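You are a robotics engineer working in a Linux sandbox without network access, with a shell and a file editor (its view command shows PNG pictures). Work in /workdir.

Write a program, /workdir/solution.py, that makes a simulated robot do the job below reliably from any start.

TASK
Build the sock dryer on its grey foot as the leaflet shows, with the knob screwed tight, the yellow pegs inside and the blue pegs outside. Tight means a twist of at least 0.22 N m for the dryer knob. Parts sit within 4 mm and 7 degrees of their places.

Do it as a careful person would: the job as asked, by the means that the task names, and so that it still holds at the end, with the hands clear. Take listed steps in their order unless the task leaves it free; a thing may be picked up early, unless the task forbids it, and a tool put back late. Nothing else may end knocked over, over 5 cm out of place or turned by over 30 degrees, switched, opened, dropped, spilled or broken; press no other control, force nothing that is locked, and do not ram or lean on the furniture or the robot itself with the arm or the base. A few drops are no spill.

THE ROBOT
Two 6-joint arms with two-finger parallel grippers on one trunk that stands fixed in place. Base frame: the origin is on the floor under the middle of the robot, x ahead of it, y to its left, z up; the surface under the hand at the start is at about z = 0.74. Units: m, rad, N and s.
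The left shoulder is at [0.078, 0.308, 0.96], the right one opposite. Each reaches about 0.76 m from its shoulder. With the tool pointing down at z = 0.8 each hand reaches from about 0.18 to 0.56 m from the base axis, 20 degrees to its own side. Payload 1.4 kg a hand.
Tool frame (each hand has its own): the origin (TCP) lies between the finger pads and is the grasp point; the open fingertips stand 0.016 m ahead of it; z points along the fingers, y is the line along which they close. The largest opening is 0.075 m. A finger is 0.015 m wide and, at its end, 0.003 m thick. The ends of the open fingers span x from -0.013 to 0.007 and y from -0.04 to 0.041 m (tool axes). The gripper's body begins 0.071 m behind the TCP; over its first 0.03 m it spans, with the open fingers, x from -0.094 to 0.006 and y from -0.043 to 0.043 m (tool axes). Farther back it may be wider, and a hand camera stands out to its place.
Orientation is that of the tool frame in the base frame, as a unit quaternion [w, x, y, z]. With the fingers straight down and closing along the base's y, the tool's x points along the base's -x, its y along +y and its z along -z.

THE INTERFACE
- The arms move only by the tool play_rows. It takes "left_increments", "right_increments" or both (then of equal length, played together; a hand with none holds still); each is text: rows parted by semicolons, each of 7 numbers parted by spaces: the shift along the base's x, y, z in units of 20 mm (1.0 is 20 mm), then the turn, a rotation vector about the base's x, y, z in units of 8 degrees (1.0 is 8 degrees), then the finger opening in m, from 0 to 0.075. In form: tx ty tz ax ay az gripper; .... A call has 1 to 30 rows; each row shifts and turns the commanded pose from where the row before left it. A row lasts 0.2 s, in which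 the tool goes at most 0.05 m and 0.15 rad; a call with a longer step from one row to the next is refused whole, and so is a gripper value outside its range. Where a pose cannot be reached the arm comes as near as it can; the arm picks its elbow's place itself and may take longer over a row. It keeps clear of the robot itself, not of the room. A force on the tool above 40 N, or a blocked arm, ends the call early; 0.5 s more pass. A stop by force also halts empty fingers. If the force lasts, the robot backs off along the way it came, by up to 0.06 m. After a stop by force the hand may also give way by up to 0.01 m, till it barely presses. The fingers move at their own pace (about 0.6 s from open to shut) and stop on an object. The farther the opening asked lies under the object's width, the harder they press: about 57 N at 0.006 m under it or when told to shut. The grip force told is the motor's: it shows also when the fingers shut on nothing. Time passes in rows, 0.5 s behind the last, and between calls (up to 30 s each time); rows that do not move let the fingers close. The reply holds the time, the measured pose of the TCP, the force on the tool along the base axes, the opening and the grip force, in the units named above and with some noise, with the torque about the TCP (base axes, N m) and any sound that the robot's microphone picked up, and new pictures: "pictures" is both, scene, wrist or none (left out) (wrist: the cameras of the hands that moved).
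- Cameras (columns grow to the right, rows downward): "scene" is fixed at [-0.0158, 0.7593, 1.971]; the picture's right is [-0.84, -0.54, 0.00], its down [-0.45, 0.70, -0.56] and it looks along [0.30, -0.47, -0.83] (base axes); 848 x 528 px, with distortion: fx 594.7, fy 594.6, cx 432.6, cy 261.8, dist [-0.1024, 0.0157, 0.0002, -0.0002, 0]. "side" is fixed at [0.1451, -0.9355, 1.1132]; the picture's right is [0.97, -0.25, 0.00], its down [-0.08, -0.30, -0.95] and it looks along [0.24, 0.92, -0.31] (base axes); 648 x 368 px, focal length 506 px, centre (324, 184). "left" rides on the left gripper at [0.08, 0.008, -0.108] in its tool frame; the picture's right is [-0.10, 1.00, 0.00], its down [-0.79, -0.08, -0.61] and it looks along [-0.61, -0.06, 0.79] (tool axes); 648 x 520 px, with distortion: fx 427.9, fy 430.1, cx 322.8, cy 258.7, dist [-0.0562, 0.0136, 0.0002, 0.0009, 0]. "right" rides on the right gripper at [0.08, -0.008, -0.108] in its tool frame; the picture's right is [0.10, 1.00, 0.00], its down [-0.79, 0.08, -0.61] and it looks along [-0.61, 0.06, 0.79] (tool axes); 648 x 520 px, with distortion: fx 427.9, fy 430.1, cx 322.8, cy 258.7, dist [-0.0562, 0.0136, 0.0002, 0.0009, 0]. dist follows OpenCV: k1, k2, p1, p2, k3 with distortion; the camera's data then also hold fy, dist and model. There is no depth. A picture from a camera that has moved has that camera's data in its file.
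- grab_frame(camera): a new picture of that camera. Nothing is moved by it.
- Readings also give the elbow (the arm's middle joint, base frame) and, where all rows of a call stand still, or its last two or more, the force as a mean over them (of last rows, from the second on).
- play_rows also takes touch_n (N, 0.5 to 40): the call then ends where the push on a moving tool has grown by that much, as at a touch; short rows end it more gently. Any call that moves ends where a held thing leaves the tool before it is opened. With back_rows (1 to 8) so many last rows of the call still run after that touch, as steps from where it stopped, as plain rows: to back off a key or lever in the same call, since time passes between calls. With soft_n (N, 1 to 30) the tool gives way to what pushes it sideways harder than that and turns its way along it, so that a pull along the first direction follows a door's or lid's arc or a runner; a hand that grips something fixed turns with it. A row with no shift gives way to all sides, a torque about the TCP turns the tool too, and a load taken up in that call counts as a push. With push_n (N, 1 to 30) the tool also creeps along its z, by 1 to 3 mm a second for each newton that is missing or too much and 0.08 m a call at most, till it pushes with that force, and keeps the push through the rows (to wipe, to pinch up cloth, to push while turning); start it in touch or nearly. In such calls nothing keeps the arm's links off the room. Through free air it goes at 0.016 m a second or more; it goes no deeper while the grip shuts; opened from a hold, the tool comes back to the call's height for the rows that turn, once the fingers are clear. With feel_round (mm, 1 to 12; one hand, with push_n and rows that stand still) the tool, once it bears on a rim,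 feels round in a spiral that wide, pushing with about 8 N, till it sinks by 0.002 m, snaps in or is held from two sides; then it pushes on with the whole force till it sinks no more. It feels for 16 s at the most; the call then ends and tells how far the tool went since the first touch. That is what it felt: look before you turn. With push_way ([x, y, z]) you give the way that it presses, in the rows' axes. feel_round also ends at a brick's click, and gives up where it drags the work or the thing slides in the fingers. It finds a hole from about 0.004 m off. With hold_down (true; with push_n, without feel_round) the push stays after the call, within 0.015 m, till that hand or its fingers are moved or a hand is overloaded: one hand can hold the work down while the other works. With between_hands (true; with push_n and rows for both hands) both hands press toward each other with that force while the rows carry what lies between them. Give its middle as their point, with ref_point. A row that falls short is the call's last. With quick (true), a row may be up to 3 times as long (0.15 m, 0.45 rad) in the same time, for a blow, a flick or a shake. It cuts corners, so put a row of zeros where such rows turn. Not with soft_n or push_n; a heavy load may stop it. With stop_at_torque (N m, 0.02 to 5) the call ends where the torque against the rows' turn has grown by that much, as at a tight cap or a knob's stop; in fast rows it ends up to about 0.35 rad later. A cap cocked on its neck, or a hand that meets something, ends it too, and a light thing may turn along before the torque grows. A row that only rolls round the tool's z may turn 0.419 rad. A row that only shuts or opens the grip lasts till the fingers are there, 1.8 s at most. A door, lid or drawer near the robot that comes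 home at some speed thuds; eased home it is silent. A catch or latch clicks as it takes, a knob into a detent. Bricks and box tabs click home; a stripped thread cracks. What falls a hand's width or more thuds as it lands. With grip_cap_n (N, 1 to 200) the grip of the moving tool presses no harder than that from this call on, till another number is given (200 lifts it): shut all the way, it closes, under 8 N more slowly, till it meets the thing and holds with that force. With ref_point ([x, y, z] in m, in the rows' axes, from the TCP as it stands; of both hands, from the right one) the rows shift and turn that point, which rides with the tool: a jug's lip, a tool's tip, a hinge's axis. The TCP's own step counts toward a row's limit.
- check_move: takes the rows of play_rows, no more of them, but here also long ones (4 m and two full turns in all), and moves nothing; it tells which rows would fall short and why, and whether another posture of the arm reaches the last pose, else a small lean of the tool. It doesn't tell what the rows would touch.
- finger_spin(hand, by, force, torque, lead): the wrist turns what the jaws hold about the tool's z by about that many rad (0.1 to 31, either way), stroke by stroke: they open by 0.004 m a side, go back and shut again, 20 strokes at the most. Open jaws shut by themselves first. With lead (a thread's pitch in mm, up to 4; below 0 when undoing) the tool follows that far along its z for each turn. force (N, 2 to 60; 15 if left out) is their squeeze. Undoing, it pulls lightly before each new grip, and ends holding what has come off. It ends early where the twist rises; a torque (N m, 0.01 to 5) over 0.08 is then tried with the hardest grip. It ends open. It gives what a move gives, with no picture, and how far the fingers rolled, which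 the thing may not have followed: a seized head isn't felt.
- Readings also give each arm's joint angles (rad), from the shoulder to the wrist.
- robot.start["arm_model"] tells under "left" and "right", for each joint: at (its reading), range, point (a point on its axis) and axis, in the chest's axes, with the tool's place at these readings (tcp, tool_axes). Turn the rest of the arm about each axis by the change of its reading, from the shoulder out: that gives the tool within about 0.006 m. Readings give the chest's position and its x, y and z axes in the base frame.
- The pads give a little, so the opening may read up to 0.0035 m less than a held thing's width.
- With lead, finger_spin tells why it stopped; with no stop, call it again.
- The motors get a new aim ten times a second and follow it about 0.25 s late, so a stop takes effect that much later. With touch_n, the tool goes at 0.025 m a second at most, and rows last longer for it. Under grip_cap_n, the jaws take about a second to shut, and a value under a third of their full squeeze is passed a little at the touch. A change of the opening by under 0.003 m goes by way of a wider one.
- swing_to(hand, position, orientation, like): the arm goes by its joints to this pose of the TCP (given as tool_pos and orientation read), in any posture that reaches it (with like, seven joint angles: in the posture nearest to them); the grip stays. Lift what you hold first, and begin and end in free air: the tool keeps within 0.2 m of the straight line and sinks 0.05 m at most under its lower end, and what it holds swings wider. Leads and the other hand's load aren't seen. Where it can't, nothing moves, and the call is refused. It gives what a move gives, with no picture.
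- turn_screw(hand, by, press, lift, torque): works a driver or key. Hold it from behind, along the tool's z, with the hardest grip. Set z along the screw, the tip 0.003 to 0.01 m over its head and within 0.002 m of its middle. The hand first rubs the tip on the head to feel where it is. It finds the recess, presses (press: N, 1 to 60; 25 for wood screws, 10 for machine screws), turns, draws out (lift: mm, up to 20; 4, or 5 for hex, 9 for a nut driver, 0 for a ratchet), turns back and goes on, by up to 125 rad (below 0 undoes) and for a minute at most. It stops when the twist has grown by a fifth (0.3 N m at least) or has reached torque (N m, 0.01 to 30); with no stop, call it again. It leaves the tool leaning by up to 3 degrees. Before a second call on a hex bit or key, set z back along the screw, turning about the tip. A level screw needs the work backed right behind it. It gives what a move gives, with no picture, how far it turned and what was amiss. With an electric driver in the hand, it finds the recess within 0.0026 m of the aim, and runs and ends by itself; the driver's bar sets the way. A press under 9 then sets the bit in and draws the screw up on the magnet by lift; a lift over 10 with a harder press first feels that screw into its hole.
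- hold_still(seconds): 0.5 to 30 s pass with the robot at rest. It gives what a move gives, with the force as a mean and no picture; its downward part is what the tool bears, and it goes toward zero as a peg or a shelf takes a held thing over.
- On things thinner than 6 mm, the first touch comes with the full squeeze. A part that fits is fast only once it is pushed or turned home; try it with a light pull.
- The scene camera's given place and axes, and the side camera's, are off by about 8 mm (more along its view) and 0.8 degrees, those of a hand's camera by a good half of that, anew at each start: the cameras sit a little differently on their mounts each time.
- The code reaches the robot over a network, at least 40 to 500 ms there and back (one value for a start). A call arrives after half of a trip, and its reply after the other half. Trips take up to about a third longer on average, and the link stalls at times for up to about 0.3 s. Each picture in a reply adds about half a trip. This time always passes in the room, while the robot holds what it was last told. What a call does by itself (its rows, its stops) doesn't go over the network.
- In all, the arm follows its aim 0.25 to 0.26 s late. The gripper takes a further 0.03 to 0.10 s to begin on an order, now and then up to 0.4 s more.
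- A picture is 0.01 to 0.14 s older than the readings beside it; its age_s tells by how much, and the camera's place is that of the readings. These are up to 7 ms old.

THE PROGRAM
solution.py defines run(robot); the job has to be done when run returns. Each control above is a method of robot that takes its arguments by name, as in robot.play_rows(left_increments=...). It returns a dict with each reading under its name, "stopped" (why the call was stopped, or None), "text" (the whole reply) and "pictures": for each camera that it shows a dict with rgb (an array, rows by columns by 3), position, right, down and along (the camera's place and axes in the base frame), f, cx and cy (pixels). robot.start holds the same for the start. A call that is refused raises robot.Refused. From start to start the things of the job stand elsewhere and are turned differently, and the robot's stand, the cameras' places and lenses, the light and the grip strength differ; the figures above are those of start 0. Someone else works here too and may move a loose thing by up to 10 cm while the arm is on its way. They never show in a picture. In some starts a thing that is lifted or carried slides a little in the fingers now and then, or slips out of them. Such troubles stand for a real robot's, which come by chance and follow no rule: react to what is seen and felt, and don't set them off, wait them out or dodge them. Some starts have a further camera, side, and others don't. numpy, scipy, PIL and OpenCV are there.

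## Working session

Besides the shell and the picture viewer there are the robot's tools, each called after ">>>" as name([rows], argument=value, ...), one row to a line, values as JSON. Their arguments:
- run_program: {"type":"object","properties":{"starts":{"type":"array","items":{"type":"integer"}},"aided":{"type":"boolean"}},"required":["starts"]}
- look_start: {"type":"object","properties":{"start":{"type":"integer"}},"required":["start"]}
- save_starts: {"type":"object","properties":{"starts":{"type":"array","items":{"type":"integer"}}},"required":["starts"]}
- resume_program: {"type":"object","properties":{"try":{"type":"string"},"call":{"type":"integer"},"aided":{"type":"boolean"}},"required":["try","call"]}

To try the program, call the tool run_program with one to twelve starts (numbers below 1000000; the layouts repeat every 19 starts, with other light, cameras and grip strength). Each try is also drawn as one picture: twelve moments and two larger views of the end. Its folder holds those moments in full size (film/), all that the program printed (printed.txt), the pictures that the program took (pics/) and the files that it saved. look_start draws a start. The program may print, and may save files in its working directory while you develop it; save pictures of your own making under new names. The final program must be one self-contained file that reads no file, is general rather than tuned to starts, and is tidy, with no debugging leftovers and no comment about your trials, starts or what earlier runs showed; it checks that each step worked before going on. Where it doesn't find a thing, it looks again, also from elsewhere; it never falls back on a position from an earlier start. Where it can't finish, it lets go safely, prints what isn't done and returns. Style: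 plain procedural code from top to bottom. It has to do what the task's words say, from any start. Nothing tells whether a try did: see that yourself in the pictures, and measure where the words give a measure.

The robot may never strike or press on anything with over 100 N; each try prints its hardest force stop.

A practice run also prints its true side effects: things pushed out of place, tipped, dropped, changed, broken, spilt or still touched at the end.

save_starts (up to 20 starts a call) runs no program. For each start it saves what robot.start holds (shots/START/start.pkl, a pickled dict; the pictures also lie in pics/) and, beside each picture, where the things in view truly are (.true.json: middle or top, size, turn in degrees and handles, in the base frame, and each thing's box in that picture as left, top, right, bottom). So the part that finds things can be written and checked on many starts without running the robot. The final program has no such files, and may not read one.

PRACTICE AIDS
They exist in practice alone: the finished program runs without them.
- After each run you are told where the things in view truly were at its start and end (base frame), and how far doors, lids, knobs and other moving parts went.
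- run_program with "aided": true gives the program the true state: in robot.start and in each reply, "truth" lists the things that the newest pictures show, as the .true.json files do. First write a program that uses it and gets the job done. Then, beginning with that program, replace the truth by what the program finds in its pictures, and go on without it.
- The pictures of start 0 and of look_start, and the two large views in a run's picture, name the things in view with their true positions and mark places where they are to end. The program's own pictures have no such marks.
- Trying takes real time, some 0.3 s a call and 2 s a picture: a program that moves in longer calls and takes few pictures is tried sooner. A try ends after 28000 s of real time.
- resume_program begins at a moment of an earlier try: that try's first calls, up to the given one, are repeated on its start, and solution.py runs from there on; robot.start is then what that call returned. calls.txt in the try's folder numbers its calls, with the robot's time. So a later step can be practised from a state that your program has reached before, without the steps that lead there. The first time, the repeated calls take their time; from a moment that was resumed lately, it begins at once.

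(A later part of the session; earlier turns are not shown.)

```bash
cd /workdir && cat src/40_room.py src/60_plan.py
```

```text
# ---------------------------------------------------------------- keeping clear of things
# The hand and what it holds are balls (x, y, z, radius); all else is blocks.

FINGER_ROWS = [(14.5, -5.5, 5, 1.5), (9, -10.5, 4.3, 2), (2, -15, 3.7, 2.6), (-6, -22, 3, 3.3), (-15, -29, 2, 4.5),
               (-26, -38, 0, 6.8), (-39, -52, -3, 9.5), (-54, -74, -6, 12.5)]
FINGER_BALLS = [(x, s * r, z, r) for s in (1, -1) for z, a, b, r in FINGER_ROWS for x in np.linspace(a, b, 4)]
BODY_BALLS = [(x, y, -75, 15) for x in (-74, -54, -34, -14) for y in (-36, -12, 12, 36)]
BODY_BALLS += [(-44, 0, -112, 48), (-44, 0, -165, 46), (82, 0, -118, 24), (48, 0, -118, 18), (17, 0, -113, 20)]
HAND_BALLS = np.array(FINGER_BALLS + BODY_BALLS) * MM
FINGER_SIDES = np.r_[np.sign(HAND_BALLS[:len(FINGER_BALLS), 1]), np.zeros(len(BODY_BALLS))]
FOREARM_BALLS = np.outer(np.linspace(0, 1, 6), [-0.06, 0, 0.245])
# the table, the wall, the robot's plate, column and shoulders, and the neighbours' things to the left and right
ROOM = np.array([(500, 0, 600, 1500, 500, 740), (1040, 0, 200, 1500, 500, 1800), TRUNK, (0, 0, 60, 0, 800, 1800),
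                 (60, 300, 55, 0, 800, 1000), (60, -300, 55, 0, 800, 1000), (500, 950, 600, 300, 500, 800),
                 (500, -910, 600, 300, 500, 840)]) * MM
HOME = {hand: pointing([0.24, 0.46 * s, 0.97], 35 * DEG * s, 0) for hand, s in SIDE.items()}


def stuffing(model):
    """Balls that fill a model."""
    if 'balls' not in model:
        balls = []
        for x, y, hx, hy, z0, z1 in model['blocks']:
            half = np.array([hx, hy if hy > 0 else hx, (z1 - z0) / 2])
            r = min(half.min(), 0.008)
            pitch = max(1.5 * r, 0.17 * min(half[:2]))
            grid = np.stack(np.meshgrid(*[np.linspace(r - h, h - r, int(np.ceil(2 * (h - r) / pitch - 0.2)) + 1)
                                          for h in half]), -1).reshape(-1, 3)
            if hy <= 0:
                out = norm(grid[:, :2])
                grid = (grid * np.c_[np.tile(np.minimum(1, (hx - r) / (out + 1e-9))[:, None], 2), np.ones(len(out))])[out >= -hy]
            balls.append(np.c_[grid + [x, y, (z0 + z1) / 2], np.full(len(grid), r)])
        model['balls'] = np.vstack(balls)
    return model['balls']


def gripper_balls(T, opening):
    """Centres and radii of the gripper's balls at the tool poses T."""
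    spread = np.multiply.outer(np.asarray(opening) / 2, FINGER_SIDES)[..., None] * [0, 1, 0]
    return carry(T, HAND_BALLS[:, :3] + spread), HAND_BALLS[:, 3]


def load_balls(name, T):
    balls = stuffing(PARTS[name]['model'])
    return carry(T, balls[:, :3]), balls[:, 3]


def together(*sets):
    return np.concatenate([s[0] for s in sets], -2), np.concatenate([s[1] for s in sets])


def arm_balls(hand, q, T, opening):
    return together(gripper_balls(T, opening), (carry(links(hand, q)[1], FOREARM_BALLS), np.full(len(FOREARM_BALLS), 0.05)))


def present_balls(hand, q):
    """The arm at the joint angles q, with its present opening and load."""
    H, T = HANDS[hand], tool_at(hand, q)
    balls = arm_balls(hand, q, T, H['width'])
    return together(balls, load_balls(H['holds'], T @ H['grasp'])) if H['holds'] else balls


def block_distance(blocks, points):
    best = np.full(points.shape[:-1], 9.0)
    for x, y, hx, hy, z0, z1 in blocks:
        dx, dy, c = points[..., 0] - x, points[..., 1] - y, np.abs(points[..., 2] - (z0 + z1) / 2) - (z1 - z0) / 2
        if hy > 0:
            a, b = np.abs(dx) - hx, np.abs(dy) - hy
        else:
            a = np.hypot(dx, dy) - hx
            b = -hy - hx - a if hy < 0 else a * 0 - 1
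        outside = np.sqrt(np.maximum(a, 0) ** 2 + np.maximum(b, 0) ** 2 + np.maximum(c, 0) ** 2)
        best = np.minimum(best, outside + np.minimum(np.maximum(np.maximum(a, b), c), 0))
    return best


def gap_to(balls, model, T):
    """For each pose, the gap between the balls and a thing; gaps over 5 cm all count the same."""
    centres, radii = balls
    gaps = np.full(centres.shape[:-1], 0.05)
    near = ((centres - carry(T, model['middle'])) ** 2).sum(-1) < (model['size'] + 0.05 + radii) ** 2
    if near.any():
        gaps[near] = block_distance(model['blocks'], carry(inv(T), centres[near])) - np.broadcast_to(radii, near.shape)[near]
    return np.minimum(gaps.min(-1), 0.05)


def gap_between(balls, others):
    """The same for two sets of balls."""
    (a, ra), (b, rb) = balls, others
    square = (a * a).sum(-1)[..., :, None] + (b * b).sum(-1)[..., None, :] - 2 * a @ np.swapaxes(b, -1, -2)
    return np.minimum((np.sqrt(np.maximum(square, 0)) - ra[:, None] - rb).min((-1, -2)), 0.05)


def clearance(balls, ignore=(), room=ROOM):
    gaps = [gap_to(balls, part['model'], part['T']) for name, part in PARTS.items()
            if name not in ignore and part['state'] != 'held']
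    return np.min(gaps + [(block_distance(room, balls[0]) - balls[1]).min(-1, initial=0.05)], 0)


def gap_to_other_hand(hand, balls):
    """The robot wants more room between its own arms than the balls say."""
    return gap_between(balls, present_balls(OTHER[hand], HANDS[OTHER[hand]]['q'])) - 0.004


def travel_gap(hand, q):
    balls = present_balls(hand, q)
    return np.minimum(clearance(balls), gap_to_other_hand(hand, balls))


def route(hand, goal, margin):
    """Corners of a free joint path to the goal, from a road map whose edges are checked when needed."""
    ends = np.array([HANDS[hand]['q'], goal])
    end_gaps, end_places = travel_gap(hand, ends), tool_at(hand, ends)[:, :3, 3]

    def free(q):
        away = norm(tool_at(hand, q)[:, None, :3, 3] - end_places)
        return travel_gap(hand, q) >= np.minimum(margin, (end_gaps - 0.0015 + 8 * margin * away).min(1))

    def open_way(a, b):
        return free(np.linspace(a, b, int(np.abs((b - a) * JOINT_REACH).sum() / 0.014) + 3)).all()

    if open_way(*ends):
        return list(ends)
    random = STATE['random']
    nodes = ends[0] + np.clip(random.uniform(-0.3, 1.3, (260, 1)), 0, 1) * (ends[1] - ends[0])
    nodes += random.normal(size=(260, 6)) * [0.3, 0.3, 0.3, 0.35, 0.2, 0.2] * random.uniform(0.1, 1.6, (260, 1))
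    nodes = nodes[slack(nodes) > 0.04]
    nodes = np.vstack([ends, nodes[free(nodes)]])
    lengths = norm((nodes[:, None] - nodes) * JOINT_REACH) + 0.04
    passed = set()
    for _ in range(250):
        total, before = dijkstra(lengths, indices=1, return_predecessors=True)
        if total[0] > 50:
            return None
        way = [0]
        while way[-1] != 1:
            way.append(before[way[-1]])
        for a, b in zip(way, way[1:]):
            if (a, b) not in passed and not open_way(nodes[a], nodes[b]):
                lengths[a, b] = lengths[b, a] = 99
                break
            passed.add((a, b))
        else:
            return list(nodes[way])
    return None


def travel(hand, T, may_park=True):
    """Takes the tool to the pose T by a free way; an idle hand that is in the way is parked first."""
    goal, other = joints_for(hand, T), OTHER[hand]
    if slack(goal) < 0:
        raise Trouble('out of reach')
    may_park = may_park and not HANDS[other]['holds'] and not parked(other)
    corners = None
    if not may_park or gap_to_other_hand(hand, present_balls(hand, goal)) > 0.012:
        corners = route(hand, goal, 0.022)
    if corners is None and may_park:
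        park(other)
    for margin in (0.022, 0.012, 0.005):
        corners = corners or route(hand, goal, margin)
    if corners is None:
        raise Trouble('no free way')
    legs = [paced(hand, leg, 0.026 if HANDS[hand]['holds'] else 0.036) for leg in zip(corners, corners[1:])]
    stopped = follow({hand: np.vstack([np.vstack([leg, leg[-1]]) for leg in legs])})
    if stopped:
        raise Trouble('stopped on the way: %s' % stopped)


def parked(hand):
    return norm(tool(hand)[:3, 3] - HOME[hand][:3, 3]) < 0.03


def park(hand):
    if not parked(hand):
        travel(hand, HOME[hand], may_park=False)


JOINT_REACH = np.array([0.45, 0.45, 0.4, 0.3, 0.22, 0.12])


# ---------------------------------------------------------------- choosing grips

STANDOFF = 0.045
FINGER_GAP = 0.006
HOVER = 0.016
STROKE = 110 * DEG
AWKWARD = 5.0   # the cost of a grip across the corners; it only serves to move a thing to a better spot


def grips_about(centre, closing, width, depths, cost=0.0, placing=True, step=10):
    """Grips from all round one closing line, as rows: tool pose in the part's frame, width, cost, fit for placing."""
    y = np.array(closing, float)
    down = unit(y * y[2] - UP) if abs(y[2]) < 0.99 else np.array([0, 1.0, 0])
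    rows = []
    for angle in np.arange(0, 360, step) * DEG:
        z = np.cos(angle) * down + np.sin(angle) * np.cross(down, y)
        rows += [(frame(np.cross(y, z), y, z, (centre - depth * z) * MM), width * MM, cost + 0.04 * depth, placing) for depth in depths]
    return rows


def list_grips(kind):
    X, Y = np.eye(3)[:2]
    all_round = turns(24)[:, :3, 0]
    if kind == 'foot':
        return [g for y in all_round for g in grips_about(UP * 35, y, 34, [7])]
    if kind == 'dish':
        return [g for y in all_round for g in grips_about(UP * 16, y, 46.3, [7])]
    if kind == 'knob':
        return [g for y in all_round for g in grips_about(UP * 9, y, 40, [11.5, 13])]
    if kind == 'hub':
        return ([g for y in all_round for g in grips_about(UP * 12, y, 56, [7, 12])] +
                [g for x in all_round[3::6] for s in (1, -1) for g in grips_about(UP * 11 + 20 * x, s * UP, 22, [9], 1, False, 15)])
    if kind == 'post':
        return [g for y in (X, Y, -X, -Y) for z, cost in ((166, 0), (150, 0.3), (105, 0.5), (50, 0.8))
                for g in grips_about(UP * z, y, 16, [4, 11], cost, step=6)]
    if kind == 'arm':
        return ([g for x in (14, 24, 34, 47, 64, 85) for s in (1, -1)
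                 for g in grips_about(X * x + UP * 5, s * Y, 18, [6, 10, 13], 0.012 * abs(x - 26))] +
                [g for x, cost in ((14, 0.1), (25, 0), (64, 0), (96, 0.4)) for s in (1, -1)
                 for g in grips_about(X * x + UP * 5, s * UP, 10, [9.5, 13], cost, False)] +
                [g for x in (14, 26, 64, 97) for s in (1, -1) for roll in (-77, -66, -35, -20, 20, 35, 66, 77)
                 for g in grips_about(X * x + UP * 5, s * turn(0, roll * DEG)[:3, 1], 19.5 if abs(roll) < 45 else 14,
                                      [8, 11] if abs(roll) < 45 else [12, 16], AWKWARD, False, 15)])
    return ([g for z in (7, 8.5, 10) for s in (1, -1) for g in grips_about(UP * z, s * X, 22, [10, 13], 0.15 * (z - 7), step=5)] +
            [g for z in (7, 8.5) for s in (1, -1) for g in grips_about(UP * z, s * Y, 14, [10, 13], 0.15 * (z - 7))] +
            [g for y, width in ((X, 15.5), (-X, 15.5), (Y, 9), (-Y, 9)) for z in (-8, -30)
             for g in grips_about(UP * z, y, width - (z < -20) * abs(y[0]) * 2.5, [8, 13], 0.6, False, 15)])


# For each kind: how deep it goes into its place, the point that goes in first, and the tool's best lean for that.
FITS = dict(foot=(0, (0, 0, 0), 0), dish=(0.0335, (0, 0, 0), 5), post=(0.036, (0, 0, 0), 12), hub=(0.037, (0, 0, 0), 15),
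            arm=(0.02, (0, 0, -0.02), 15), knob=(0.005, (0, 0, 0), 20),
            yellow=(0.052, (0, 0, -0.052), 25), blue=(0.052, (0, 0, -0.052), 25))


def grips(kind):
    """The grips that leave the fingers clear of the part itself."""
    model = MODELS[kind]
    if 'grips' not in model:
        poses, widths, costs, placing = (np.array(column) for column in zip(*list_grips(kind)))
        clear = np.min([gap_to(gripper_balls(poses @ shift(-UP * back), widths + 2 * FINGER_GAP), model, EYE)
                        for back in (0, 0.02, STANDOFF)], 0) > 0.0018
        lean = np.arctan2(-poses[:, 2, 0], -poses[:, 2, 2]) / DEG
        placing &= (lean > -25) & (lean < 66)
        extra = np.where(placing, 0.5 * ((lean - FITS[kind][2]) / 25) ** 2, np.inf)
        model['grips'] = dict(pose=poses[clear], width=widths[clear], cost=costs[clear], placing=extra[clear],
                              firm=np.where(costs < AWKWARD, costs, np.inf)[clear])
    return model['grips']


def reach_cost(hand, poses):
    """poses: for each choice, the key poses of the tool. Gives the cost of reaching them, and the joint angles."""
    q = joints_for(hand, poses, 2)
    room = slack(q).min(-1)
    return np.where(room > 0.05, 4 * np.maximum(0.3 - room, 0), np.inf), q


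def stance_costs(hand, poses, openings, costs, ignore, count=300, least=0.0018, room=ROOM):
    """Adds the costs of reach and of tight room to the cheapest choices; all others become infinite."""
    total = np.full(len(poses), np.inf)
    some = np.nonzero(np.isfinite(costs))[0]
    reach, q = reach_cost(hand, poses[some])
    order = np.argsort(costs[some] + reach)[:np.isfinite(reach).sum()]
    for first in range(0, len(order), count):
        k = order[first:first + count]
        gap = clearance(arm_balls(hand, q[k], poses[some[k]], openings[some[k], None]), ignore, room).min(1)
        total[some[k]] = np.where(gap > least, costs[some[k]] + reach[k] + 60 * np.maximum(0.006 - gap, 0), np.inf)
        if np.isfinite(total).sum() > count / 3:
            break
    return total


def lift_for(name):
    """How far a thing has to go straight up before it is free."""
    return dict(stand=0.066, block=0.055).get(PARTS[name]['on'], 0.004 if name == 'foot' else 0.04)


def taking_costs(hand, name, T, costs, count=300, room=ROOM):
    """The cost of each grip for taking a thing up from the pose T, or setting it down there."""
    table = grips(PARTS[name]['kind'])
    at = T @ table['pose']
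    keys = np.stack([at, at @ shift(-UP * 0.02), at @ shift(-UP * STANDOFF), shift(UP * lift_for(name)) @ at], 1)
    costs = np.where(at[:, 2, 2] < -0.2, costs + 0.5 * (1 + at[:, 2, 2]), np.inf)
    return stance_costs(hand, keys, table['width'] + 2 * FINGER_GAP, costs, [name], count, room=room)


def placing_costs(hand, name, poses, widths, costs, goals, count=300, least=0.0018):
    """The cost of each grip (rows) for fitting the thing at each goal (columns)."""
    at = (np.array(goals)[None] @ poses[:, None]).reshape(-1, 4, 4)
    over = shift(UP * (FITS[PARTS[name]['kind']][0] + HOVER)) @ at
    keys = [at, at @ shift(-UP * 0.035), over]
    if PARTS[name]['kind'] == 'knob':
        keys += [goals[0] @ turn(2, -angle) @ inv(goals[0]) @ at for angle in (STROKE / 2, STROKE)]
    keys = np.stack(keys, 1)
    total = stance_costs(hand, keys, np.repeat(widths + 0.008, len(goals)), np.repeat(costs, len(goals)), [name], count, least)
    return total.reshape(len(poses), len(goals))


def plan_direct(name, goals, T=None):
    """The best way to take a thing and fit it with one grip: cost, hand, the grip's number, the goal's number."""
    table, T = grips(PARTS[name]['kind']), PARTS[name]['T'] if T is None else T
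    best = (np.inf, None, None, None)
    for hand in SIDE:
        costs = taking_costs(hand, name, T, table['cost'] + table['placing'] + PARTS[name].get('failed', 0), 600)
        some = np.argsort(costs)[:min(np.isfinite(costs).sum(), 4000 // len(goals))]
        if len(some):
            total = placing_costs(hand, name, table['pose'][some], table['width'][some], costs[some], goals)
            k, goal = np.unravel_index(total.argmin(), total.shape)
            best = min(best, (total.min(), hand, some[k], goal), key=lambda b: b[0])
    return best


def spread_choice(costs, poses, count):
    """Cheap grips that differ from each other."""
    chosen, apart = [], np.full(len(poses), 1.5)
    for _ in range(min(count, np.isfinite(costs).sum())):
        chosen.append(np.where(apart > 0, costs - 1.2 * apart, np.inf).argmin())
        apart = np.minimum(apart, (np.abs(poses - poses[chosen[-1]])[:, :3] @ [0.5, 0.5, 0.5, 20]).max(1))
    return np.array(chosen, int)


def plan_meeting(name, giver, held, held_width, takes, take_costs, tries=3):
    """Where the other hand can take a thing over: cost, the taker's grip number, the thing's pose."""
    table, taker, random = grips(PARTS[name]['kind']), OTHER[giver], STATE['random']
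    backs = shift(-UP * np.array([[0], [0.02], [STANDOFF]]))
    giving = gripper_balls(held @ backs, held_width + 2 * FINGER_GAP)
    taking = gripper_balls(table['pose'][takes, None] @ backs, table['width'][takes, None] + 2 * FINGER_GAP)
    gaps = np.minimum(gap_between(taking, (giving[0][0], giving[1])).min(1), gap_between((taking[0][:, :1], taking[1]), giving).min(1))
    costs = np.where(gaps > 0.012, take_costs + 25 * np.maximum(0.03 - gaps, 0), np.inf)
    count = 1500
    best = (np.inf, None, None)
    for k in np.argsort(costs)[:min(np.isfinite(costs).sum(), tries)]:
        R = turn(2, random.uniform(-np.pi, np.pi, count)) @ turn(1, np.pi - random.uniform(0, 1.5, count))
        T = R @ turn(2, random.uniform(-np.pi, np.pi, count)) @ inv(held)
        T = T[(T @ table['pose'][takes[k]])[:, 2, 2] < 0.1]
        T = shift(random.uniform([0.26, -0.22, 0.83], [0.5, 0.25, 1.05], (len(T), 3))) @ T
        keys = {giver: (T @ held)[:, None] @ backs[::2], taker: (T @ table['pose'][takes[k]])[:, None] @ backs[::2]}
        reach = {hand: reach_cost(hand, keys[hand]) for hand in SIDE}
        total = costs[k] + reach[giver][0] + reach[taker][0] + 2 * (T[:, 2, 3] - 0.83)
        some = np.argsort(total)[:min(np.isfinite(total).sum(), 60)]
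        if len(some):
            balls = {hand: arm_balls(hand, reach[hand][1][some], keys[hand][some], 0.04) for hand in SIDE}
            wrists = [(b[0][:, 0, -len(FOREARM_BALLS) - 5:], b[1][-len(FOREARM_BALLS) - 5:]) for b in balls.values()]
            gap = np.min([clearance(b, [name]).min(1) for b in balls.values()] +
                         [clearance(load_balls(name, T[some]), [name]), gap_between(*wrists) + 0.01], 0)
            total = np.where(gap > 0.025, total[some], np.inf)
            best = min(best, (total.min(), takes[k], T[some[total.argmin()]]), key=lambda b: b[0])
    return best


def takers(hand, name, goals):
    """Grips with which a hand could fit the thing, and their costs."""
    table = grips(PARTS[name]['kind'])
    some = np.nonzero(np.isfinite(table['placing']))[0]
    costs = placing_costs(hand, name, table['pose'][some], table['width'][some], (table['cost'] + table['placing'])[some],
                          goals[::1 + len(goals) // 9], 1800).min(1)
    chosen = spread_choice(costs, table['pose'][some], 40)
    return some[chosen], costs[chosen]


def plan_hand_over(name, goals):
    """The best way to take a thing with one hand and fit it with the other: cost, the first hand, its grip's number."""
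    table = grips(PARTS[name]['kind'])
    best = (np.inf, None, None)
    for giver in SIDE:
        costs = taking_costs(giver, name, PARTS[name]['T'], table['firm'] + PARTS[name].get('failed', 0), 1500)
        gives = spread_choice(costs, table['pose'], 14)
        takes, take_costs = takers(OTHER[giver], name, goals) if len(gives) else ([], [])
        for k in gives if len(takes) else []:
            if costs[k] + take_costs.min() < best[0]:
                meeting = plan_meeting(name, giver, table['pose'][k], table['width'][k], takes, take_costs)
                best = min(best, (costs[k] + meeting[0], giver, k), key=lambda b: b[0])
    return best


# ---------------------------------------------------------------- where the parts belong

SOCKET_FLOOR = 0.016


def places_for(kind):
    """The free places for a part of this kind, as (thing it goes on, its pose in that thing's frame)."""
    if kind == 'dish':
        return [('foot', shift(UP * 0.0185) @ T) for T in turns(24)]
    if kind == 'post':
        return [('foot', shift(UP * SOCKET_FLOOR) @ T) for T in turns(4)]
    if kind == 'hub':
        return [('post', shift(UP * 0.177) @ T) for T in turns(4)]
    if kind == 'knob':
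        return [('hub', shift(UP * 0.032) @ T) for T in turns(24)]
    if kind == 'arm':
        places = [('hub', T @ shift([0.0181, 0, 0.022])) for T in turns(4)]
    else:
        places = [(arm, shift([SLOTS[kind == 'blue'], 0, 0.01]) @ T) for arm in names_of('arm') for T in turns(2)]
    filled = [PARTS[name]['T'][:3, 3] for name in names_of(kind) if PARTS[name]['state'] == 'fitted']
    return [(on, seat) for on, seat in places if all(norm((PARTS[on]['T'] @ seat)[:3, 3] - p) > 0.015 for p in filled)]


def goals_for(kind):
    return [PARTS[on]['T'] @ seat for on, seat in places_for(kind)]
```

```bash
cd /workdir && cat src/50_find.py
```

```text
# ---------------------------------------------------------------- finding things

CELL = 0.005
GRID = np.stack(np.meshgrid(np.arange(0.15, 0.84, CELL), np.arange(-0.64, 0.66, CELL), indexing='ij'), -1)
ROUGH = [0.04, 0.04, 0.025, 0.07, 0.07, 0.15]
FINE = [0.006, 0.006, 0.002, 0.012, 0.012, 0.12]


def lying(kind, pose, height):
    """A resting pose with the model's middle over the origin at this height (mm)."""
    return shift(UP * height * MM) @ pose @ shift(-MODELS[kind]['middle'])


def turns(count, period=2 * np.pi):
    return turn(2, np.arange(count) * period / count)


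def either_way(poses):
    return [turn(2, yaw * DEG) @ T for T in poses for yaw in (-3, 3, 177, 183)]


SQUARE = list(turns(8, np.pi / 2))
AS_LAID_OUT = dict(
    foot=SQUARE, dish=[EYE], hub=SQUARE, knob=[EYE], block=SQUARE, stand=either_way([EYE]), rack=[EYE], leaflet=[EYE],
    arm=either_way([lying('arm', turn(0, np.pi / 2), 9), lying('arm', turn(0, -np.pi / 2), 9),
                    lying('arm', turn(1, 11 * DEG), 6.4), lying('arm', EYE, 19.5)]))
FALLEN = dict(
    arm=either_way([lying('arm', turn(0, np.pi), 14.5)]), hub=[lying('hub', T @ turn(0, np.pi), 11) for T in SQUARE],
    knob=[lying('knob', turn(0, np.pi), 9.5)], post=either_way([lying('post', turn(1, np.pi / 2), 8)]),
    **{colour: either_way([lying(colour, turn(1, 92.5 * DEG) @ turn(2, np.pi / 2), 5.9), lying(colour, turn(1, 83 * DEG), 7.6)])
       for colour in ('yellow', 'blue')})
# What gives a kind away from above: colours, their height, and patches (x, y, hx, hy) of them; hy = 0 is a disc.
CUES = dict(foot=([PLAIN], 0.018, [(0, 0, 66, 0)]), dish=([TEAL], 0.01, [(0, 0, 114, 0)]), hub=([TEAL], 0.014, [(0, 0, 28, 0)]),
            knob=([TEAL], 0.009, [(0, 0, 20, 0)]), block=([WOOD], 0.025, [(0, 0, 42, 0)]), arm=([PLAIN], 0.016, [(0, 0, 54, 9)]),
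            stand=([YELLOW, BLUE], 0.075, [(*T[:2, 3] / MM, 11, 8) for T in STAND_PLACES]),
            rack=([WOOD], 0.014, [(0, s * 30, 90, 7) for s in (1, -1)]), leaflet=([PLAIN], 0.002, [(12, 0, 12, 213)]),
            post=([PLAIN], 0.012, [(0, 0, 100, 8)]), yellow=([YELLOW], 0.008, [(0, 0, 30, 7)]), blue=([BLUE], 0.008, [(0, 0, 30, 7)]))


def add_part(name, kind, T, on=None):
    state = 'fixed' if kind in ('stand', 'rack', 'block', 'leaflet') else 'loose'
    PARTS[name] = dict(kind=kind, model=MODELS[kind], T=T, on=on, state=state, mark=None)


def riders(name):
    return [other for other, part in PARTS.items() if part['on'] == name and part['state'] == 'loose']


def appearance(name):
    """The drawing to fit for a thing, and the things in it: the stand has its pegs' heads, the block its post."""
    part = PARTS[name]
    others = riders(name) if part['kind'] in ('stand', 'block') else []
    return joined(part['model'], [(HEADS.get(PARTS[o]['kind'], PARTS[o]['model']), inv(part['T']) @ PARTS[o]['T'])
                                  for o in others]), [name, *others]


def as_laid_out(kind):
    if kind == 'leaflet':
        return dict(MODELS[kind], solids=[])
    if kind == 'stand':
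        return joined(MODELS[kind], [(HEADS[colour], T) for colour, T in zip(STAND_PEGS, STAND_PLACES)])
    return joined(MODELS[kind], [(MODELS['post'], POST_IN_BLOCK)] if kind == 'block' else [])


def covers_for(pic, middle, size, leave_out=(), margin=0.8 * MM):
    """All that may hide a thing of this size from the camera."""
    eye = pic['T'][:3, 3]
    way = middle - eye
    covers = own_covers(pic) + [(gripper_solids(pic['other_width']), pic['other_tool'], 0.003)]
    for name, part in PARTS.items():
        to = middle_of(part) - eye
        along = np.clip(to @ way / (way @ way), 0, 1)
        if name not in leave_out and norm(to - along * way) < part['model']['size'] + size + 0.005:
            covers.append((part['model']['solids'], part['T'], margin))
    return covers


def from_above(pictures, colours, height):
    """How much of the colours the pictures show at each cell of the grid, and how often the cell was seen."""
    points = np.c_[GRID.reshape(-1, 2), np.full(GRID[..., 0].size, height)]
    total, count = np.zeros(len(points)), np.zeros(len(points))
    for pic in pictures:
        covers = own_covers(pic, 3 * MM) + [(p['model']['solids'], p['T'], 0.008 if name == 'leaflet' else 0.003)
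                                            for name, p in PARTS.items() if name != 'rack' and p['on'] != 'stand']
        uv, seen = in_view(pic, points, covers)
        total[seen] += np.max([colour_at(pic, colour, uv[seen]) for colour in colours], 0)
        count += seen
    return (total / np.maximum(count, 1)).reshape(GRID.shape[:2]), count.reshape(GRID.shape[:2])


def proposals(pictures, cue, level=TABLE):
    """Places where the pictures show the cue with other colours round it: (match, pose), the best first."""
    colours, height, patches = cue
    amount, count = from_above(pictures, colours, level + height)
    reach = int(max(np.hypot(abs(x) + hx, abs(y) + hy) for x, y, hx, hy in patches) * MM / CELL) + 8
    cells = np.stack(np.meshgrid(*[np.arange(-reach, reach + 1) * CELL] * 2, [0], indexing='ij'), -1)[:, :, 0]
    blocks = np.array([(*patch, -999, 999) for patch in patches]) * MM
    yaws = np.arange(-90, 90, 6) * DEG if patches[0][3] else np.zeros(1)
    seen = (count > 0).astype(np.float32)
    matches = []
    for yaw in yaws:
        local = cells @ turn(2, yaw)[:3, :3]
        out = block_distance(blocks, local)
        inside, around = out < 0.001, (out > 0.007) & (out < 0.02 + 0.1 * height)
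        if patches[0][3] > 100:
            around &= local[..., 0] < 0.015
        match = 0
        for sign, area in ((1, inside), (-1, around)):
            kernel = (area / area.sum()).astype(np.float32)
            known = cv2.filter2D(seen, -1, kernel, borderType=cv2.BORDER_CONSTANT)
            match = match + sign * cv2.filter2D(amount.astype(np.float32), -1, kernel, borderType=cv2.BORDER_CONSTANT) / (0.25 + 0.75 * known)
        matches.append(match)
    best, which = np.max(matches, 0), np.argmax(matches, 0)
    peaks = np.argwhere((best >= cv2.dilate(best, np.ones((7, 7), np.uint8))) & (best > 0.22))
    return sorted([(best[i, j], shift([*GRID[i, j], level]) @ turn(2, yaws[which[i, j]])) for i, j in peaks], key=lambda p: -p[0])


def range_to(pic, point):
    return norm(point - pic['T'][:3, 3])


def at_height(pic, T, point, height):
    """Slides a pose along the line of sight till its point (part frame) is at this height."""
    at = carry(T, point)
    way = at - pic['T'][:3, 3]
    return shift(way * (height - at[2]) / min(way[2], -0.05)) @ T


def track(pic, model, guess, doubt, reach, leave_out=()):
    """Fits a drawing that is expected within reach (m) of the guess."""
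    middle = carry(guess, model['middle'])
    covers = covers_for(pic, middle, model['size'] + reach, leave_out)
    best = scan(pic, model, [guess], int(min(reach * pic['f'] / range_to(pic, middle), 70)) + 2, covers)
    if not best:
        return dict(T=guess, score=0, count=0, shown=0)
    return fit(pic, model, guess, shift(middle), doubt, covers, best[0][1], (10, 8, 6, 4, 3, 2, 2) if reach > 0.02 else (6, 4, 3, 2, 2))


def best_views(pictures, model, T, leave_out=()):
    """The pictures that show a good share of the thing, the best first."""
    middle, points = carry(T, model['middle']), carry(T, model['edges'][::3, :3])
    shares = [in_view(pic, points, covers_for(pic, middle, model['size'], leave_out))[1].mean() for pic in pictures]
    order = np.argsort([range_to(pic, middle) - 0.6 * share for pic, share in zip(pictures, shares)])
    return [pictures[k] for k in order if shares[k] > 0.35]


def identify(pictures, model, place, rests, rough=False, leave_out=()):
    """Tries the resting poses at a place. Gives how well the pictures bear out the best, its pose and its fits."""
    views = best_views(pictures, model, place @ rests[0], leave_out)[:9 if rough else 4]
    doubt = ROUGH if rough else FINE
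    best = (0, None, [])
    for pic in views[:2]:
        middle = carry(place @ rests[0], model['middle'])
        covers = covers_for(pic, middle, model['size'] + 0.02, leave_out)
        reach = int(min((0.04 if rough else 0.018) * pic['f'] / range_to(pic, middle), 60))
        tried = [(*hit, rest) for rest in rests for hit in scan(pic, model, [place @ rest], reach, covers)]
        for _, T, rest in sorted(tried, key=lambda t: -t[0])[:3]:
            T = at_height(pic, T, model['middle'], carry(place @ rest, model['middle'])[2])
            first = fit(pic, model, T, shift(carry(T, model['middle'])), doubt, covers, None, (10, 8, 6, 4, 3, 2))
            if first['score'] < 0.35:
                continue
            base = first['T'] @ inv(rest)
            T = shift([*base[:2, 3], place[2, 3]]) @ turn(2, heading(base)) @ rest
            fits = [(view, track(view, model, T, doubt, 0.05 if rough else 0.006, leave_out)) for view in views]
            support = sum(f['score'] * f['shown'] for _, f in fits) / (30 + sum(f['shown'] for _, f in fits))
            best = max(best, (support, T, fits), key=lambda b: b[0])
        if best[0] > 0.7:
            break
    return best


def note(name, T, fits, doubt=ON_TABLE):
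    """Takes a thing's new place and lets its sightings count in the calibration."""
    set_pose(name, T)
    new_mark(name, doubt)
    for pic, found in fits:
        if found['score'] > 0.55 and found['count'] > 30:
            add_sighting(pic, PARTS[name]['mark'], found)


def names_of(kind):
    return [name for name, part in PARTS.items() if part['kind'] == kind]


def missing():
    return [kind for kind, wanted in WANTED.items() if len(names_of(kind)) < wanted]


def forget(name):
    for other in [other for other, part in PARTS.items() if part['on'] == name]:
        forget(other)
    del PARTS[name]


def taken(model, T):
    """Whether a known thing fills the place of this one."""
    balls = stuffing(model)
    return clearance((carry(T, balls[:, :3]), balls[:, 3])) < -0.007


def discover(pictures, kind, sure, first_time):
    """Adds the missing things of a kind. At first all lie as laid out; later they may have fallen, also into the dish."""
    rough = first_time and kind in ('foot', 'dish', 'stand')
    rests = AS_LAID_OUT.get(kind, []) + ([] if first_time else FALLEN.get(kind, []))
    groups = [[pic] for pic in pictures] if rough else [pictures]
    places = [p for group in groups for p in proposals(group, CUES[kind])[:10]]
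    if kind in FALLEN and 'dish' in PARTS and not first_time:
        dish = PARTS['dish']['T']
        places += [p for p in proposals(pictures, CUES[kind], dish[2, 3] + 0.0032) if norm((p[1] - dish)[:2, 3]) < 0.11]
    doubtful = []
    for _, place in sorted(places, key=lambda p: -p[0])[:4 + 2 * WANTED[kind]] if rests else []:
        if kind in missing() and all(norm(middle_of(PARTS[o]) - place[:3, 3]) > 0.03 for o in names_of(kind)):
            found = identify(pictures, as_laid_out(kind), place, rests, rough)
            if found[0] > 0.65:
                enter(pictures, kind, found, rough)
            elif found[0] > sure:
                doubtful.append(found)
    for found in sorted(doubtful, key=lambda f: -f[0]):
        enter(pictures, kind, found, rough)


def enter(pictures, kind, found, rough):
    support, T, fits = found
    if kind not in missing() or kind in FALLEN and taken(MODELS[kind], T):
        return
    name = kind if WANTED[kind] == 1 else next(kind + str(k) for k in range(9) if kind + str(k) not in PARTS)
    add_part(name, kind, T)
    PARTS[name]['support'] = support
    note(name, T, [] if kind == 'leaflet' else fits)
    if kind == 'block':
        add_part('post', 'post', T @ POST_IN_BLOCK, on=name)
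    if kind == 'stand':
        for k, (colour, place) in enumerate(zip(STAND_PEGS, STAND_PLACES)):
            add_part(colour + str(k), colour, T @ place, on=name)
    calibrate(8 if rough else 2)
    for pic in pictures:
        place_camera(pic)


# The large things come first: they calibrate the arms for the small ones.
WANTED = dict(foot=1, dish=1, stand=1, block=1, leaflet=1, hub=1, knob=1, rack=1, arm=4, post=1, yellow=4, blue=4)


def discover_all(pictures, sure, first_time):
    for kind in WANTED:
        if kind in missing():
            discover(pictures, kind, sure, first_time)


# ---------------------------------------------------------------- looking

SURVEY = [((0.23, 0.38, 0.96), -70, 0), ((0.29, 0.17, 1.0), -30, -2), ((0.36, 0.16, 0.97), -15, 14),
          ((0.36, 0.42, 0.98), 5, 12), ((0.24, 0.22, 0.96), 70, 0)]


def view_merit(hand, T, points, leave_out):
    """The share of the points that the hand's camera would see from the tool pose T."""
    pic = dict(HANDS[hand]['lens'], tool=T, T=T @ HANDS[hand]['mount'], width=OPEN,
               other_tool=tool(OTHER[hand]), other_width=HANDS[OTHER[hand]]['width'])
    middle = points.mean(0)
    return in_view(pic, points, covers_for(pic, middle, norm(points - middle).max(), leave_out, 0.003))[1].mean()


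def viewpoint(hand, points, near, far, leave_out=(), liking=lambda sight: -0.3 * sight[:, 2]):
    """A free tool pose from which the camera sees the points well, and its merit. liking judges lines of sight."""
    random, count, middle = STATE['random'], 1500, points.mean(0)
    R = pointing(np.zeros((count, 3)), random.uniform(-np.pi, np.pi, count), random.uniform(-30, 50, count) * DEG)
    R = R @ turn(0, random.normal(0, 0.15, count))
    rays = unit(np.c_[random.uniform(-0.12, 0.12, count), random.uniform(-0.35, 0.1, count), np.ones(count)])
    poses = shift(middle - carry(R @ HANDS[hand]['mount'] @ shift(rays * random.uniform(near, far, (count, 1))), np.zeros(3))) @ R
    poses[0] = tool(hand)
    q = joints_for(hand, poses, 2)
    way = middle - (poses @ HANDS[hand]['mount'])[:, :3, 3]
    merit = liking(unit(way)) - 1.5 * norm(way) - 0.25 * norm((q - HANDS[hand]['q']) * JOINT_REACH) + np.minimum(slack(q), 0.25)
    order, best = np.argsort(-merit)[slack(q[np.argsort(-merit)]) > 0.08], []
    for first in range(0, len(order), 150):
        if len(best) < 30:
            some = order[first:first + 150]
            balls = arm_balls(hand, q[some], poses[some], OPEN)
            best += list(some[np.minimum(clearance(balls), gap_to_other_hand(hand, balls)) > 0.026][:40])
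    return max([(merit[k] + 2 * view_merit(hand, poses[k], points, leave_out), poses[k]) for k in best],
               key=lambda v: v[0], default=(-9, None))


def free_hands():
    return [hand for hand in SIDE if not HANDS[hand]['holds']]


def picture_of(points, near=0.2, far=0.36, leave_out=(), **options):
    """Takes a picture of the points with the free hand that can see them best."""
    views = [(*viewpoint(hand, points, near, far, leave_out, **options), hand) for hand in free_hands()]
    _, T, hand = max(views, key=lambda v: v[0])
    if T is None:
        raise Trouble('no place to look from')
    if norm(twist(inv(tool(hand)) @ T)) > 0.01:
        travel(hand, T)
    if HANDS[hand]['opening'] < OPEN:
        fingers(hand, OPEN)
    return take_picture(hand)


def next_to_see(pictures, kind, near, tried):
    """Points round the likeliest place of a missing thing: where its colour shows, or where no picture has looked."""
    colours, height, _ = CUES[kind]
    amount, count = from_above(pictures, colours, TABLE + height)
    points = np.dstack([GRID, np.full(count.shape, TABLE + height)])
    bare = clearance((points.reshape(-1, 1, 3) + UP * 0.004, np.zeros(1))).reshape(count.shape) > 0.004
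    bare &= (GRID[..., 0] > 0.165) & (GRID[..., 0] < 0.76) & (np.abs(GRID[..., 1]) < 0.56)
    interest = cv2.GaussianBlur(bare * (amount * 5 + (count == 0)), (0, 0), 0.04 / CELL)
    interest *= 1 / (1 + (norm(GRID - near[:2]) / (0.6 if near[2] == 0 else 0.12)) ** 2)
    for place in tried:
        interest *= 1 - 0.9 * np.exp(-0.5 * (norm(GRID - place) / 0.06) ** 2)
    tried.append(GRID.reshape(-1, 2)[interest.argmax()])
    return points[::3, ::3][(bare & (norm(GRID - tried[-1]) < 0.09))[::3, ::3]]


def search(pictures, near=(0.35, 0, 0), first_time=False):
    """Looks from one place after another till all things are known."""
    tried = []
    for attempt in range(12):
        if pictures:
            discover_all(pictures, 0.65 if attempt < 3 else 0.55 if attempt < 7 else 0.47, first_time)
        if not missing():
            return
        try:
            pictures.append(picture_of(next_to_see(pictures, missing()[0], np.array(near), tried), 0.24, 0.4))
        except Trouble as trouble:
            print('look:', trouble)
    raise Trouble('not found: ' + ', '.join(missing()))


def survey(robot):
    """Both hands look over the table from a few places high above it."""
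    pictures = [take_picture(hand, robot.start['pictures'][hand]) for hand in SIDE]
    for position, yaw, lean in SURVEY:
        poses = {hand: pointing(np.multiply(position, [1, s, 1]), yaw * s * DEG, lean * DEG) for hand, s in SIDE.items()}
        if follow({hand: paced(hand, straight(hand, poses[hand])) for hand in SIDE}):
            raise Trouble('stopped while looking round')
        pictures += [take_picture(hand) for hand in SIDE]
    for hand in SIDE:
        own = [pic for pic in pictures if pic['hand'] == hand]
        learn_table_colour(hand, own)
        learn_mount(hand, own[:4])
        HANDS[hand]['lens'] = own[0]
    search([place_camera(pic) for pic in pictures], first_time=True)
```

```bash
cd /workdir && cat src/70_handle.py
```

```text
# ---------------------------------------------------------------- taking things

IN_GRIP = [0.003, 0.0007, 0.003, 0.015, 0.1, 0.025]
SLID_IN_GRIP = [0.02, 0.0007, 0.02, 0.015, 0.7, 0.025]


def observe(pic, name, doubt=FINE, reach=0.008, guess=None):
    model, within = appearance(name)
    return track(pic, model, PARTS[name]['T'] if guess is None else guess, doubt, reach, within)


def look(hand):
    """A new picture; the things at rest in it refine the calibration."""
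    pic = take_picture(hand)
    for name, part in PARTS.items():
        if part['mark'] and name != 'leaflet' and range_to(pic, middle_of(part)) < 0.45:
            model, within = appearance(name)
            if best_views([pic], model, part['T'], within):
                found = observe(pic, name)
                if found['score'] > 0.62 and found['count'] > 40 and found['strain'] < 2.5:
                    add_sighting(pic, part['mark'], found)
    calibrate(1)
    return place_camera(pic)


def locate(pic, name):
    """Where a loose thing lies, from a close picture. If it isn't there any more, it is searched for."""
    part = PARTS[name]
    anchor = part['on'] or name
    guesses = [PARTS[anchor]['T'] @ turn(2, yaw * DEG) for yaw in ((0, 22, 45, 68) if name in ('foot', 'hub') else (0,))]
    doubt = FINE if anchor != name or part['mark'] else [0.006] * 3 + [0.1] * 3
    found = max((observe(pic, anchor, doubt, guess=T) for T in guesses), key=lambda f: f['count'])
    if found['score'] < 0.72 and anchor == name:
        rests = AS_LAID_OUT.get(part['kind'], []) + FALLEN.get(part['kind'], [])
        middle = middle_of(part)
        place = shift([*middle[:2], level_at(middle)]) @ turn(2, long_heading(name))
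        _, T, fits = identify([pic], part['model'], place, rests, leave_out=[name])
        if T is not None and fits[0][1]['score'] > found['score'] + 0.08:
            found = fits[0][1]
            note(name, T, fits)
    if found['score'] < 0.45:
        place = middle_of(part)
        forget(anchor)
        search([pic], place)
        raise Trouble('the %s is not where it was' % name)
    if anchor == name:
        return found['T']
    set_pose(anchor, found['T'])
    own = track(pic, HEADS.get(part['kind'], part['model']), part['T'], [0.001] * 3 + [0.015] * 3, 0.002, [name, anchor])
    return own['T'] if own['score'] > 0.5 else part['T']


def level_at(point):
    """The height of the table there, or of the dish's floor."""
    dish = PARTS['dish']['T'] if 'dish' in PARTS else shift(UP)
    inside = 0.02 < norm((point - dish[:3, 3])[:2]) < 0.11 and point[2] > dish[2, 3]
    return dish[2, 3] + 0.0032 if inside else TABLE


def long_heading(name):
    axis = PARTS[name]['T'][:3, 0 if PARTS[name]['kind'] in ('arm', 'hub', 'foot', 'knob', 'dish') else 2]
    return np.arctan2(axis[1], axis[0])


def close_on(hand, name, at, grip, width, awkward=False):
    """Goes from the standoff to the pose 'at', shuts the fingers and checks that they have the thing."""
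    H = HANDS[hand]
    stopped = slide_to(hand, at @ shift(-UP * 0.016))
    settle(hand, at @ shift(-UP * 0.016), 1.5 * MM, tries=2)
    stopped = stopped or slide_to(hand, at, 0.008, free=False)
    if not stopped and norm((tool(hand) - at)[:3, 3]) < 0.006:
        settle(hand, at, 1.1 * MM, tries=3)
        off = twist(inv(at) @ tool(hand))
        fingers(hand, 0)
        if -0.004 < H['width'] - width < 0.0025 or awkward and 0.007 < H['width'] < 0.022:
            H.update(holds=name, held_width=H['width'], grasp=inv(grip @ delta(off * [1, 0, 1, 0, 1, 0])))
            PARTS[name].update(state='held', came_from=(PARTS[name]['T'], PARTS[name]['on']), on=None, mark=None)
            take_reading(hand, H['motors'])
            return
    relax(hand, width + 2 * FINGER_GAP)
    slide_to(hand, tool(hand) @ shift(-UP * STANDOFF))
    raise Trouble('could not grip the ' + name)


def set_opening(hand, opening):
    if abs(HANDS[hand]['opening'] - opening) > 0.001:
        fingers(hand, opening)


def take(hand, name, number):
    """Grips a thing at rest with the grip of that number."""
    part, table = PARTS[name], grips(PARTS[name]['kind'])
    grip, width = table['pose'][number], table['width'][number]
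    planned = part['T']
    if HANDS[hand]['opening'] > width + 2 * FINGER_GAP:
        set_opening(hand, width + 2 * FINGER_GAP)
    travel(hand, planned @ grip @ shift(-UP * STANDOFF))
    set_opening(hand, width + 2 * FINGER_GAP)
    T = locate(look(hand), name)
    moved = error_about(middle_of(part), T, planned)
    if norm(moved[:3]) > 0.008 or norm(moved[3:]) > 9 * DEG:
        if part['on'] is None:
            note(name, T, [])
        raise Trouble('the %s lies otherwise than thought' % name)
    set_pose(name, T)
    try:
        close_on(hand, name, T @ grip, grip, width, table['cost'][number] >= AWKWARD)
    except Trouble:
        part['failed'] = part.get('failed', 0) + 0.5 * (np.abs(table['pose'] - grip).max((1, 2)) < 0.2)
        raise


def take_up(hand, name, number):
    lift = lift_for(name)
    take(hand, name, number)
    slide_to(hand, shift(UP * lift) @ tool(hand), 0.008, free=False)
    if grips(PARTS[name]['kind'])['cost'][number] < AWKWARD:
        see_held(take_picture(hand))


def see_held(pic):
    """Measures how the thing sits in the fingers; it may have slid or swung in them."""
    H = HANDS[pic['hand']]
    name, pad = H['holds'], pic['tool'] @ shift(UP * 0.008)
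    model, guess = PARTS[name]['model'], pic['tool'] @ H['grasp']
    covers = covers_for(pic, carry(guess, model['middle']), model['size'], [name], 0)
    found = dict(score=0, count=0)
    for swings, reach, doubt in (([0], 8, IN_GRIP), (np.arange(-45, 46, 5), 50, SLID_IN_GRIP)):
        starts = scan(pic, model, [pad @ turn(1, swing * DEG) @ inv(pad) @ guess for swing in swings], reach, covers)
        fits = [fit(pic, model, guess, pad, doubt, covers, start, (8, 6, 4, 3, 2, 2)) for _, start in starts[:3]]
        found = max([found] + fits, key=lambda f: f['score'] * min(f['count'], 60) - (reach > 8) * 3 * (f is not found))
        if found['score'] > 0.62:
            break
    if found['score'] < 0.3:
        raise Trouble('cannot see the %s in the fingers' % name)
    H['grasp'] = inv(pic['tool']) @ found['T']
    PARTS[name]['T'] = found['T']
    return found


def let_go(hand, state, on=None, back=0.035):
    """Opens the fingers a little and draws them back."""
    H = HANDS[hand]
    relax(hand)
    PARTS[H['holds']].update(state=state, on=on)
    H['holds'] = None
    fingers(hand, H['held_width'] + 0.0095)
    slide_to(hand, tool(hand) @ shift(-UP * back), 0.01)


def hand_over(giver, goals):
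    """Passes the held thing to the other hand, which grips it so that it can fit it."""
    H, taker = HANDS[giver], OTHER[giver]
    name = H['holds']
    table = grips(PARTS[name]['kind'])
    takes, costs = takers(taker, name, goals)
    _, number, T = plan_meeting(name, giver, inv(H['grasp']), H['held_width'], takes, costs, 6) if len(takes) else (0, None, None)
    if number is None:
        raise Trouble('no way to hand the %s over' % name)
    grip, width = table['pose'][number], table['width'][number]
    travel(giver, T @ inv(H['grasp']))
    if HANDS[taker]['opening'] > width + 2 * FINGER_GAP:
        set_opening(taker, width + 2 * FINGER_GAP)
    see_held(take_picture(giver))
    travel(taker, PARTS[name]['T'] @ grip @ shift(-UP * STANDOFF))
    set_opening(taker, width + 2 * FINGER_GAP)
    found = observe(take_picture(taker), name, [0.004] * 3 + [0.025] * 3, 0.012)
    if found['score'] < 0.4:
        raise Trouble('the %s hand cannot see the %s' % (taker, name))
    close_on(taker, name, found['T'] @ grip, grip, width)
    H['holds'] = None
    fingers(giver, H['held_width'] + 2 * FINGER_GAP)
    slide_to(giver, tool(giver) @ shift(-UP * STANDOFF))
    see_held(take_picture(taker))
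    return taker


# ---------------------------------------------------------------- fitting things

WATCHED = ('post', 'yellow', 'blue', 'knob')


def spread_at(found, point):
    """The uncertainty of a fit, as shift and turn about the point in base axes."""
    R, arm = found['axes'][:3, :3], point - found['axes'][:3, 3]
    move = np.block([[R, np.cross(R.T, arm).T], [0 * R, R]])
    return move @ found['spread'] @ move.T


def tip_of(name):
    return carry(PARTS[name]['T'], FITS[PARTS[name]['kind']][1])


def align(hand, on, pictures):
    """Corrects the pose of the thing 'on' relative to the held one, from pictures that show both."""
    name = HANDS[hand]['holds']
    weights, sums = VAGUE, np.zeros(6)
    for pic in pictures:
        held = see_held(pic) if pic['hand'] == hand else observe(pic, name, [0.004] * 3 + [0.015] * 3, 0.01)
        if held['score'] < 0.4:
            continue
        change = held['T'] @ inv(PARTS[name]['T'])
        tip = tip_of(name)
        aim = observe(pic, on, [0.005, 0.005, 0.002, 0.02, 0.02, 0.06], 0.008, change @ PARTS[on]['T'])
        STATE['aligned'].append((pic, name, held, on, aim))
        if aim['score'] < 0.4 or aim['count'] < 18:
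            continue
        sight = unit(tip - pic['T'][:3, 3])
        noise = np.diag(np.repeat([0.1 * MM, 0.005], 3) ** 2)
        noise[:3, :3] += np.outer(sight, sight) * (0.7 * MM) ** 2
        weight = np.linalg.inv(spread_at(held, tip) + spread_at(aim, tip) + noise)
        weights, sums = weights + weight, sums + weight @ error_about(tip, inv(change) @ aim['T'], PARTS[on]['T'])
    tip = tip_of(name)
    set_pose(on, shift(tip) @ delta(np.linalg.solve(weights, sums)) @ shift(-tip) @ PARTS[on]['T'])
    return sums.any()


def watch(hand, on, seat):
    """A picture of the place where the held thing goes in, by the other hand and from another side."""
    name = HANDS[hand]['holds']
    depth, tip, _ = FITS[PARTS[name]['kind']]
    mouth = carry(PARTS[on]['T'] @ seat, UP * depth + tip)
    points = np.vstack([carry(PARTS[n]['T'], PARTS[n]['model']['edges'][:, :3]) for n in (name, on)])
    points = points[np.argsort(norm(points - mouth))[:160:2]]
    first = unit((mouth - (tool(hand) @ HANDS[hand]['mount'])[:3, 3]) * [1, 1, 0])
    return picture_of(points, 0.16, 0.26, [name, on], liking=lambda sight: -np.abs(sight @ first) - 1.5 * np.abs(sight[:, 2] + 0.6))


def press(hand, T, step=0.003):
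    """Aims the soft arm at a pose that may lie a little inside what it meets."""
    path = straight(hand, T, step=step)[1:]
    return follow({hand: [*path, path[-1]]}, free=False)


def sway(hand, T, axes, sizes):
    """Keeps aiming at T while the aim goes round, as far along x and y of the axes as the sizes say."""
    share = np.linspace(0, 1, 27)[1:]
    radius = np.minimum(np.minimum(1.6 * share, 1), 8 * (1 - share))
    offsets = np.c_[np.cos(15 * share), np.sin(15 * share), 0 * share] * radius[:, None] * [*sizes, 0]
    return follow({hand: joints_for(hand, shift(offsets @ axes[:3, :3].T) @ T)}, free=False)


def choose_place(hand):
    """The free place that the hand can best reach with its present grip, or None."""
    H = HANDS[hand]
    kind, grip = PARTS[H['holds']]['kind'], inv(H['grasp'])
    table = grips(kind)
    if not np.isfinite(table['placing'][np.abs(table['pose'] - grip)[:, :3].dot([1, 1, 1, 20]).sum(1).argmin()]):
        return None
    costs = placing_costs(hand, H['holds'], grip[None], np.array([H['held_width']]), np.zeros(1), goals_for(kind), least=-0.001)[0]
    return places_for(kind)[costs.argmin()] if np.isfinite(costs.min()) else None


def put_in(hand, on, seat):
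    """Brings the held thing over its place, lines it up by sight and lowers it till it has entered."""
    H = HANDS[hand]
    name = H['holds']
    kind = PARTS[name]['kind']
    depth, tip, _ = FITS[kind]

    def at(height):
        return PARTS[on]['T'] @ seat @ shift(UP * height) @ inv(H['grasp'])

    def offset():
        return carry(inv(PARTS[on]['T'] @ seat), tip_of(name)) - tip

    def line_up():
        STATE['aligned'] = []
        pictures = [take_picture(hand)]
        align(hand, on, pictures)
        if kind in WATCHED:
            align(hand, on, pictures + [watch(hand, on, seat)])

    travel(hand, at(depth + HOVER))
    line_up()
    for attempt in range(8):
        settle(hand, at(depth + 0.005), 0.8 * MM, carry(H['grasp'], tip), 2)
        line_up()
        seen = offset()
        settle(hand, at(depth + 0.003), 0.45 * MM, carry(H['grasp'], tip), 3)
        before = offset()
        press(hand, at(max(depth - 0.011, -0.004)))
        print('  peck', name, hand[0], (seen / MM).round(1), (before / MM).round(1), (offset() / MM).round(1), [int(100 * f['score']) for a in STATE['aligned'] for f in (a[2], a[4])])
        if kind == 'knob':
            return
        if offset()[2] > depth - 0.005 and attempt:
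            sway(hand, at(depth - 0.011), PARTS[on]['T'] @ seat, (0.001, 0.004) if kind in HEADS else (0.004, 0.004))
            print('  sway', (offset() / MM).round(1))
        if offset()[2] < depth - 0.005:
            for over in (0.005, 0.012, 0.022):
                press(hand, at(-over), 0.004)
                print('  press', over, (offset() / MM).round(1), STATE['reply'].get('sounds', ''), end='')
                if offset()[2] > 0.0015 and over > 0.005:
                    sway(hand, at(-over), PARTS[on]['T'] @ seat, (0.003, 0.003))
                    print('  sway', (offset() / MM).round(1), end='')
                if offset()[2] < 0.0015:
                    print()
                    return
            print()
        slide_to(hand, at(depth + 0.005), 0.006)
    slide_to(hand, at(depth + HOVER))
    raise Trouble('the %s does not go in' % name)
```

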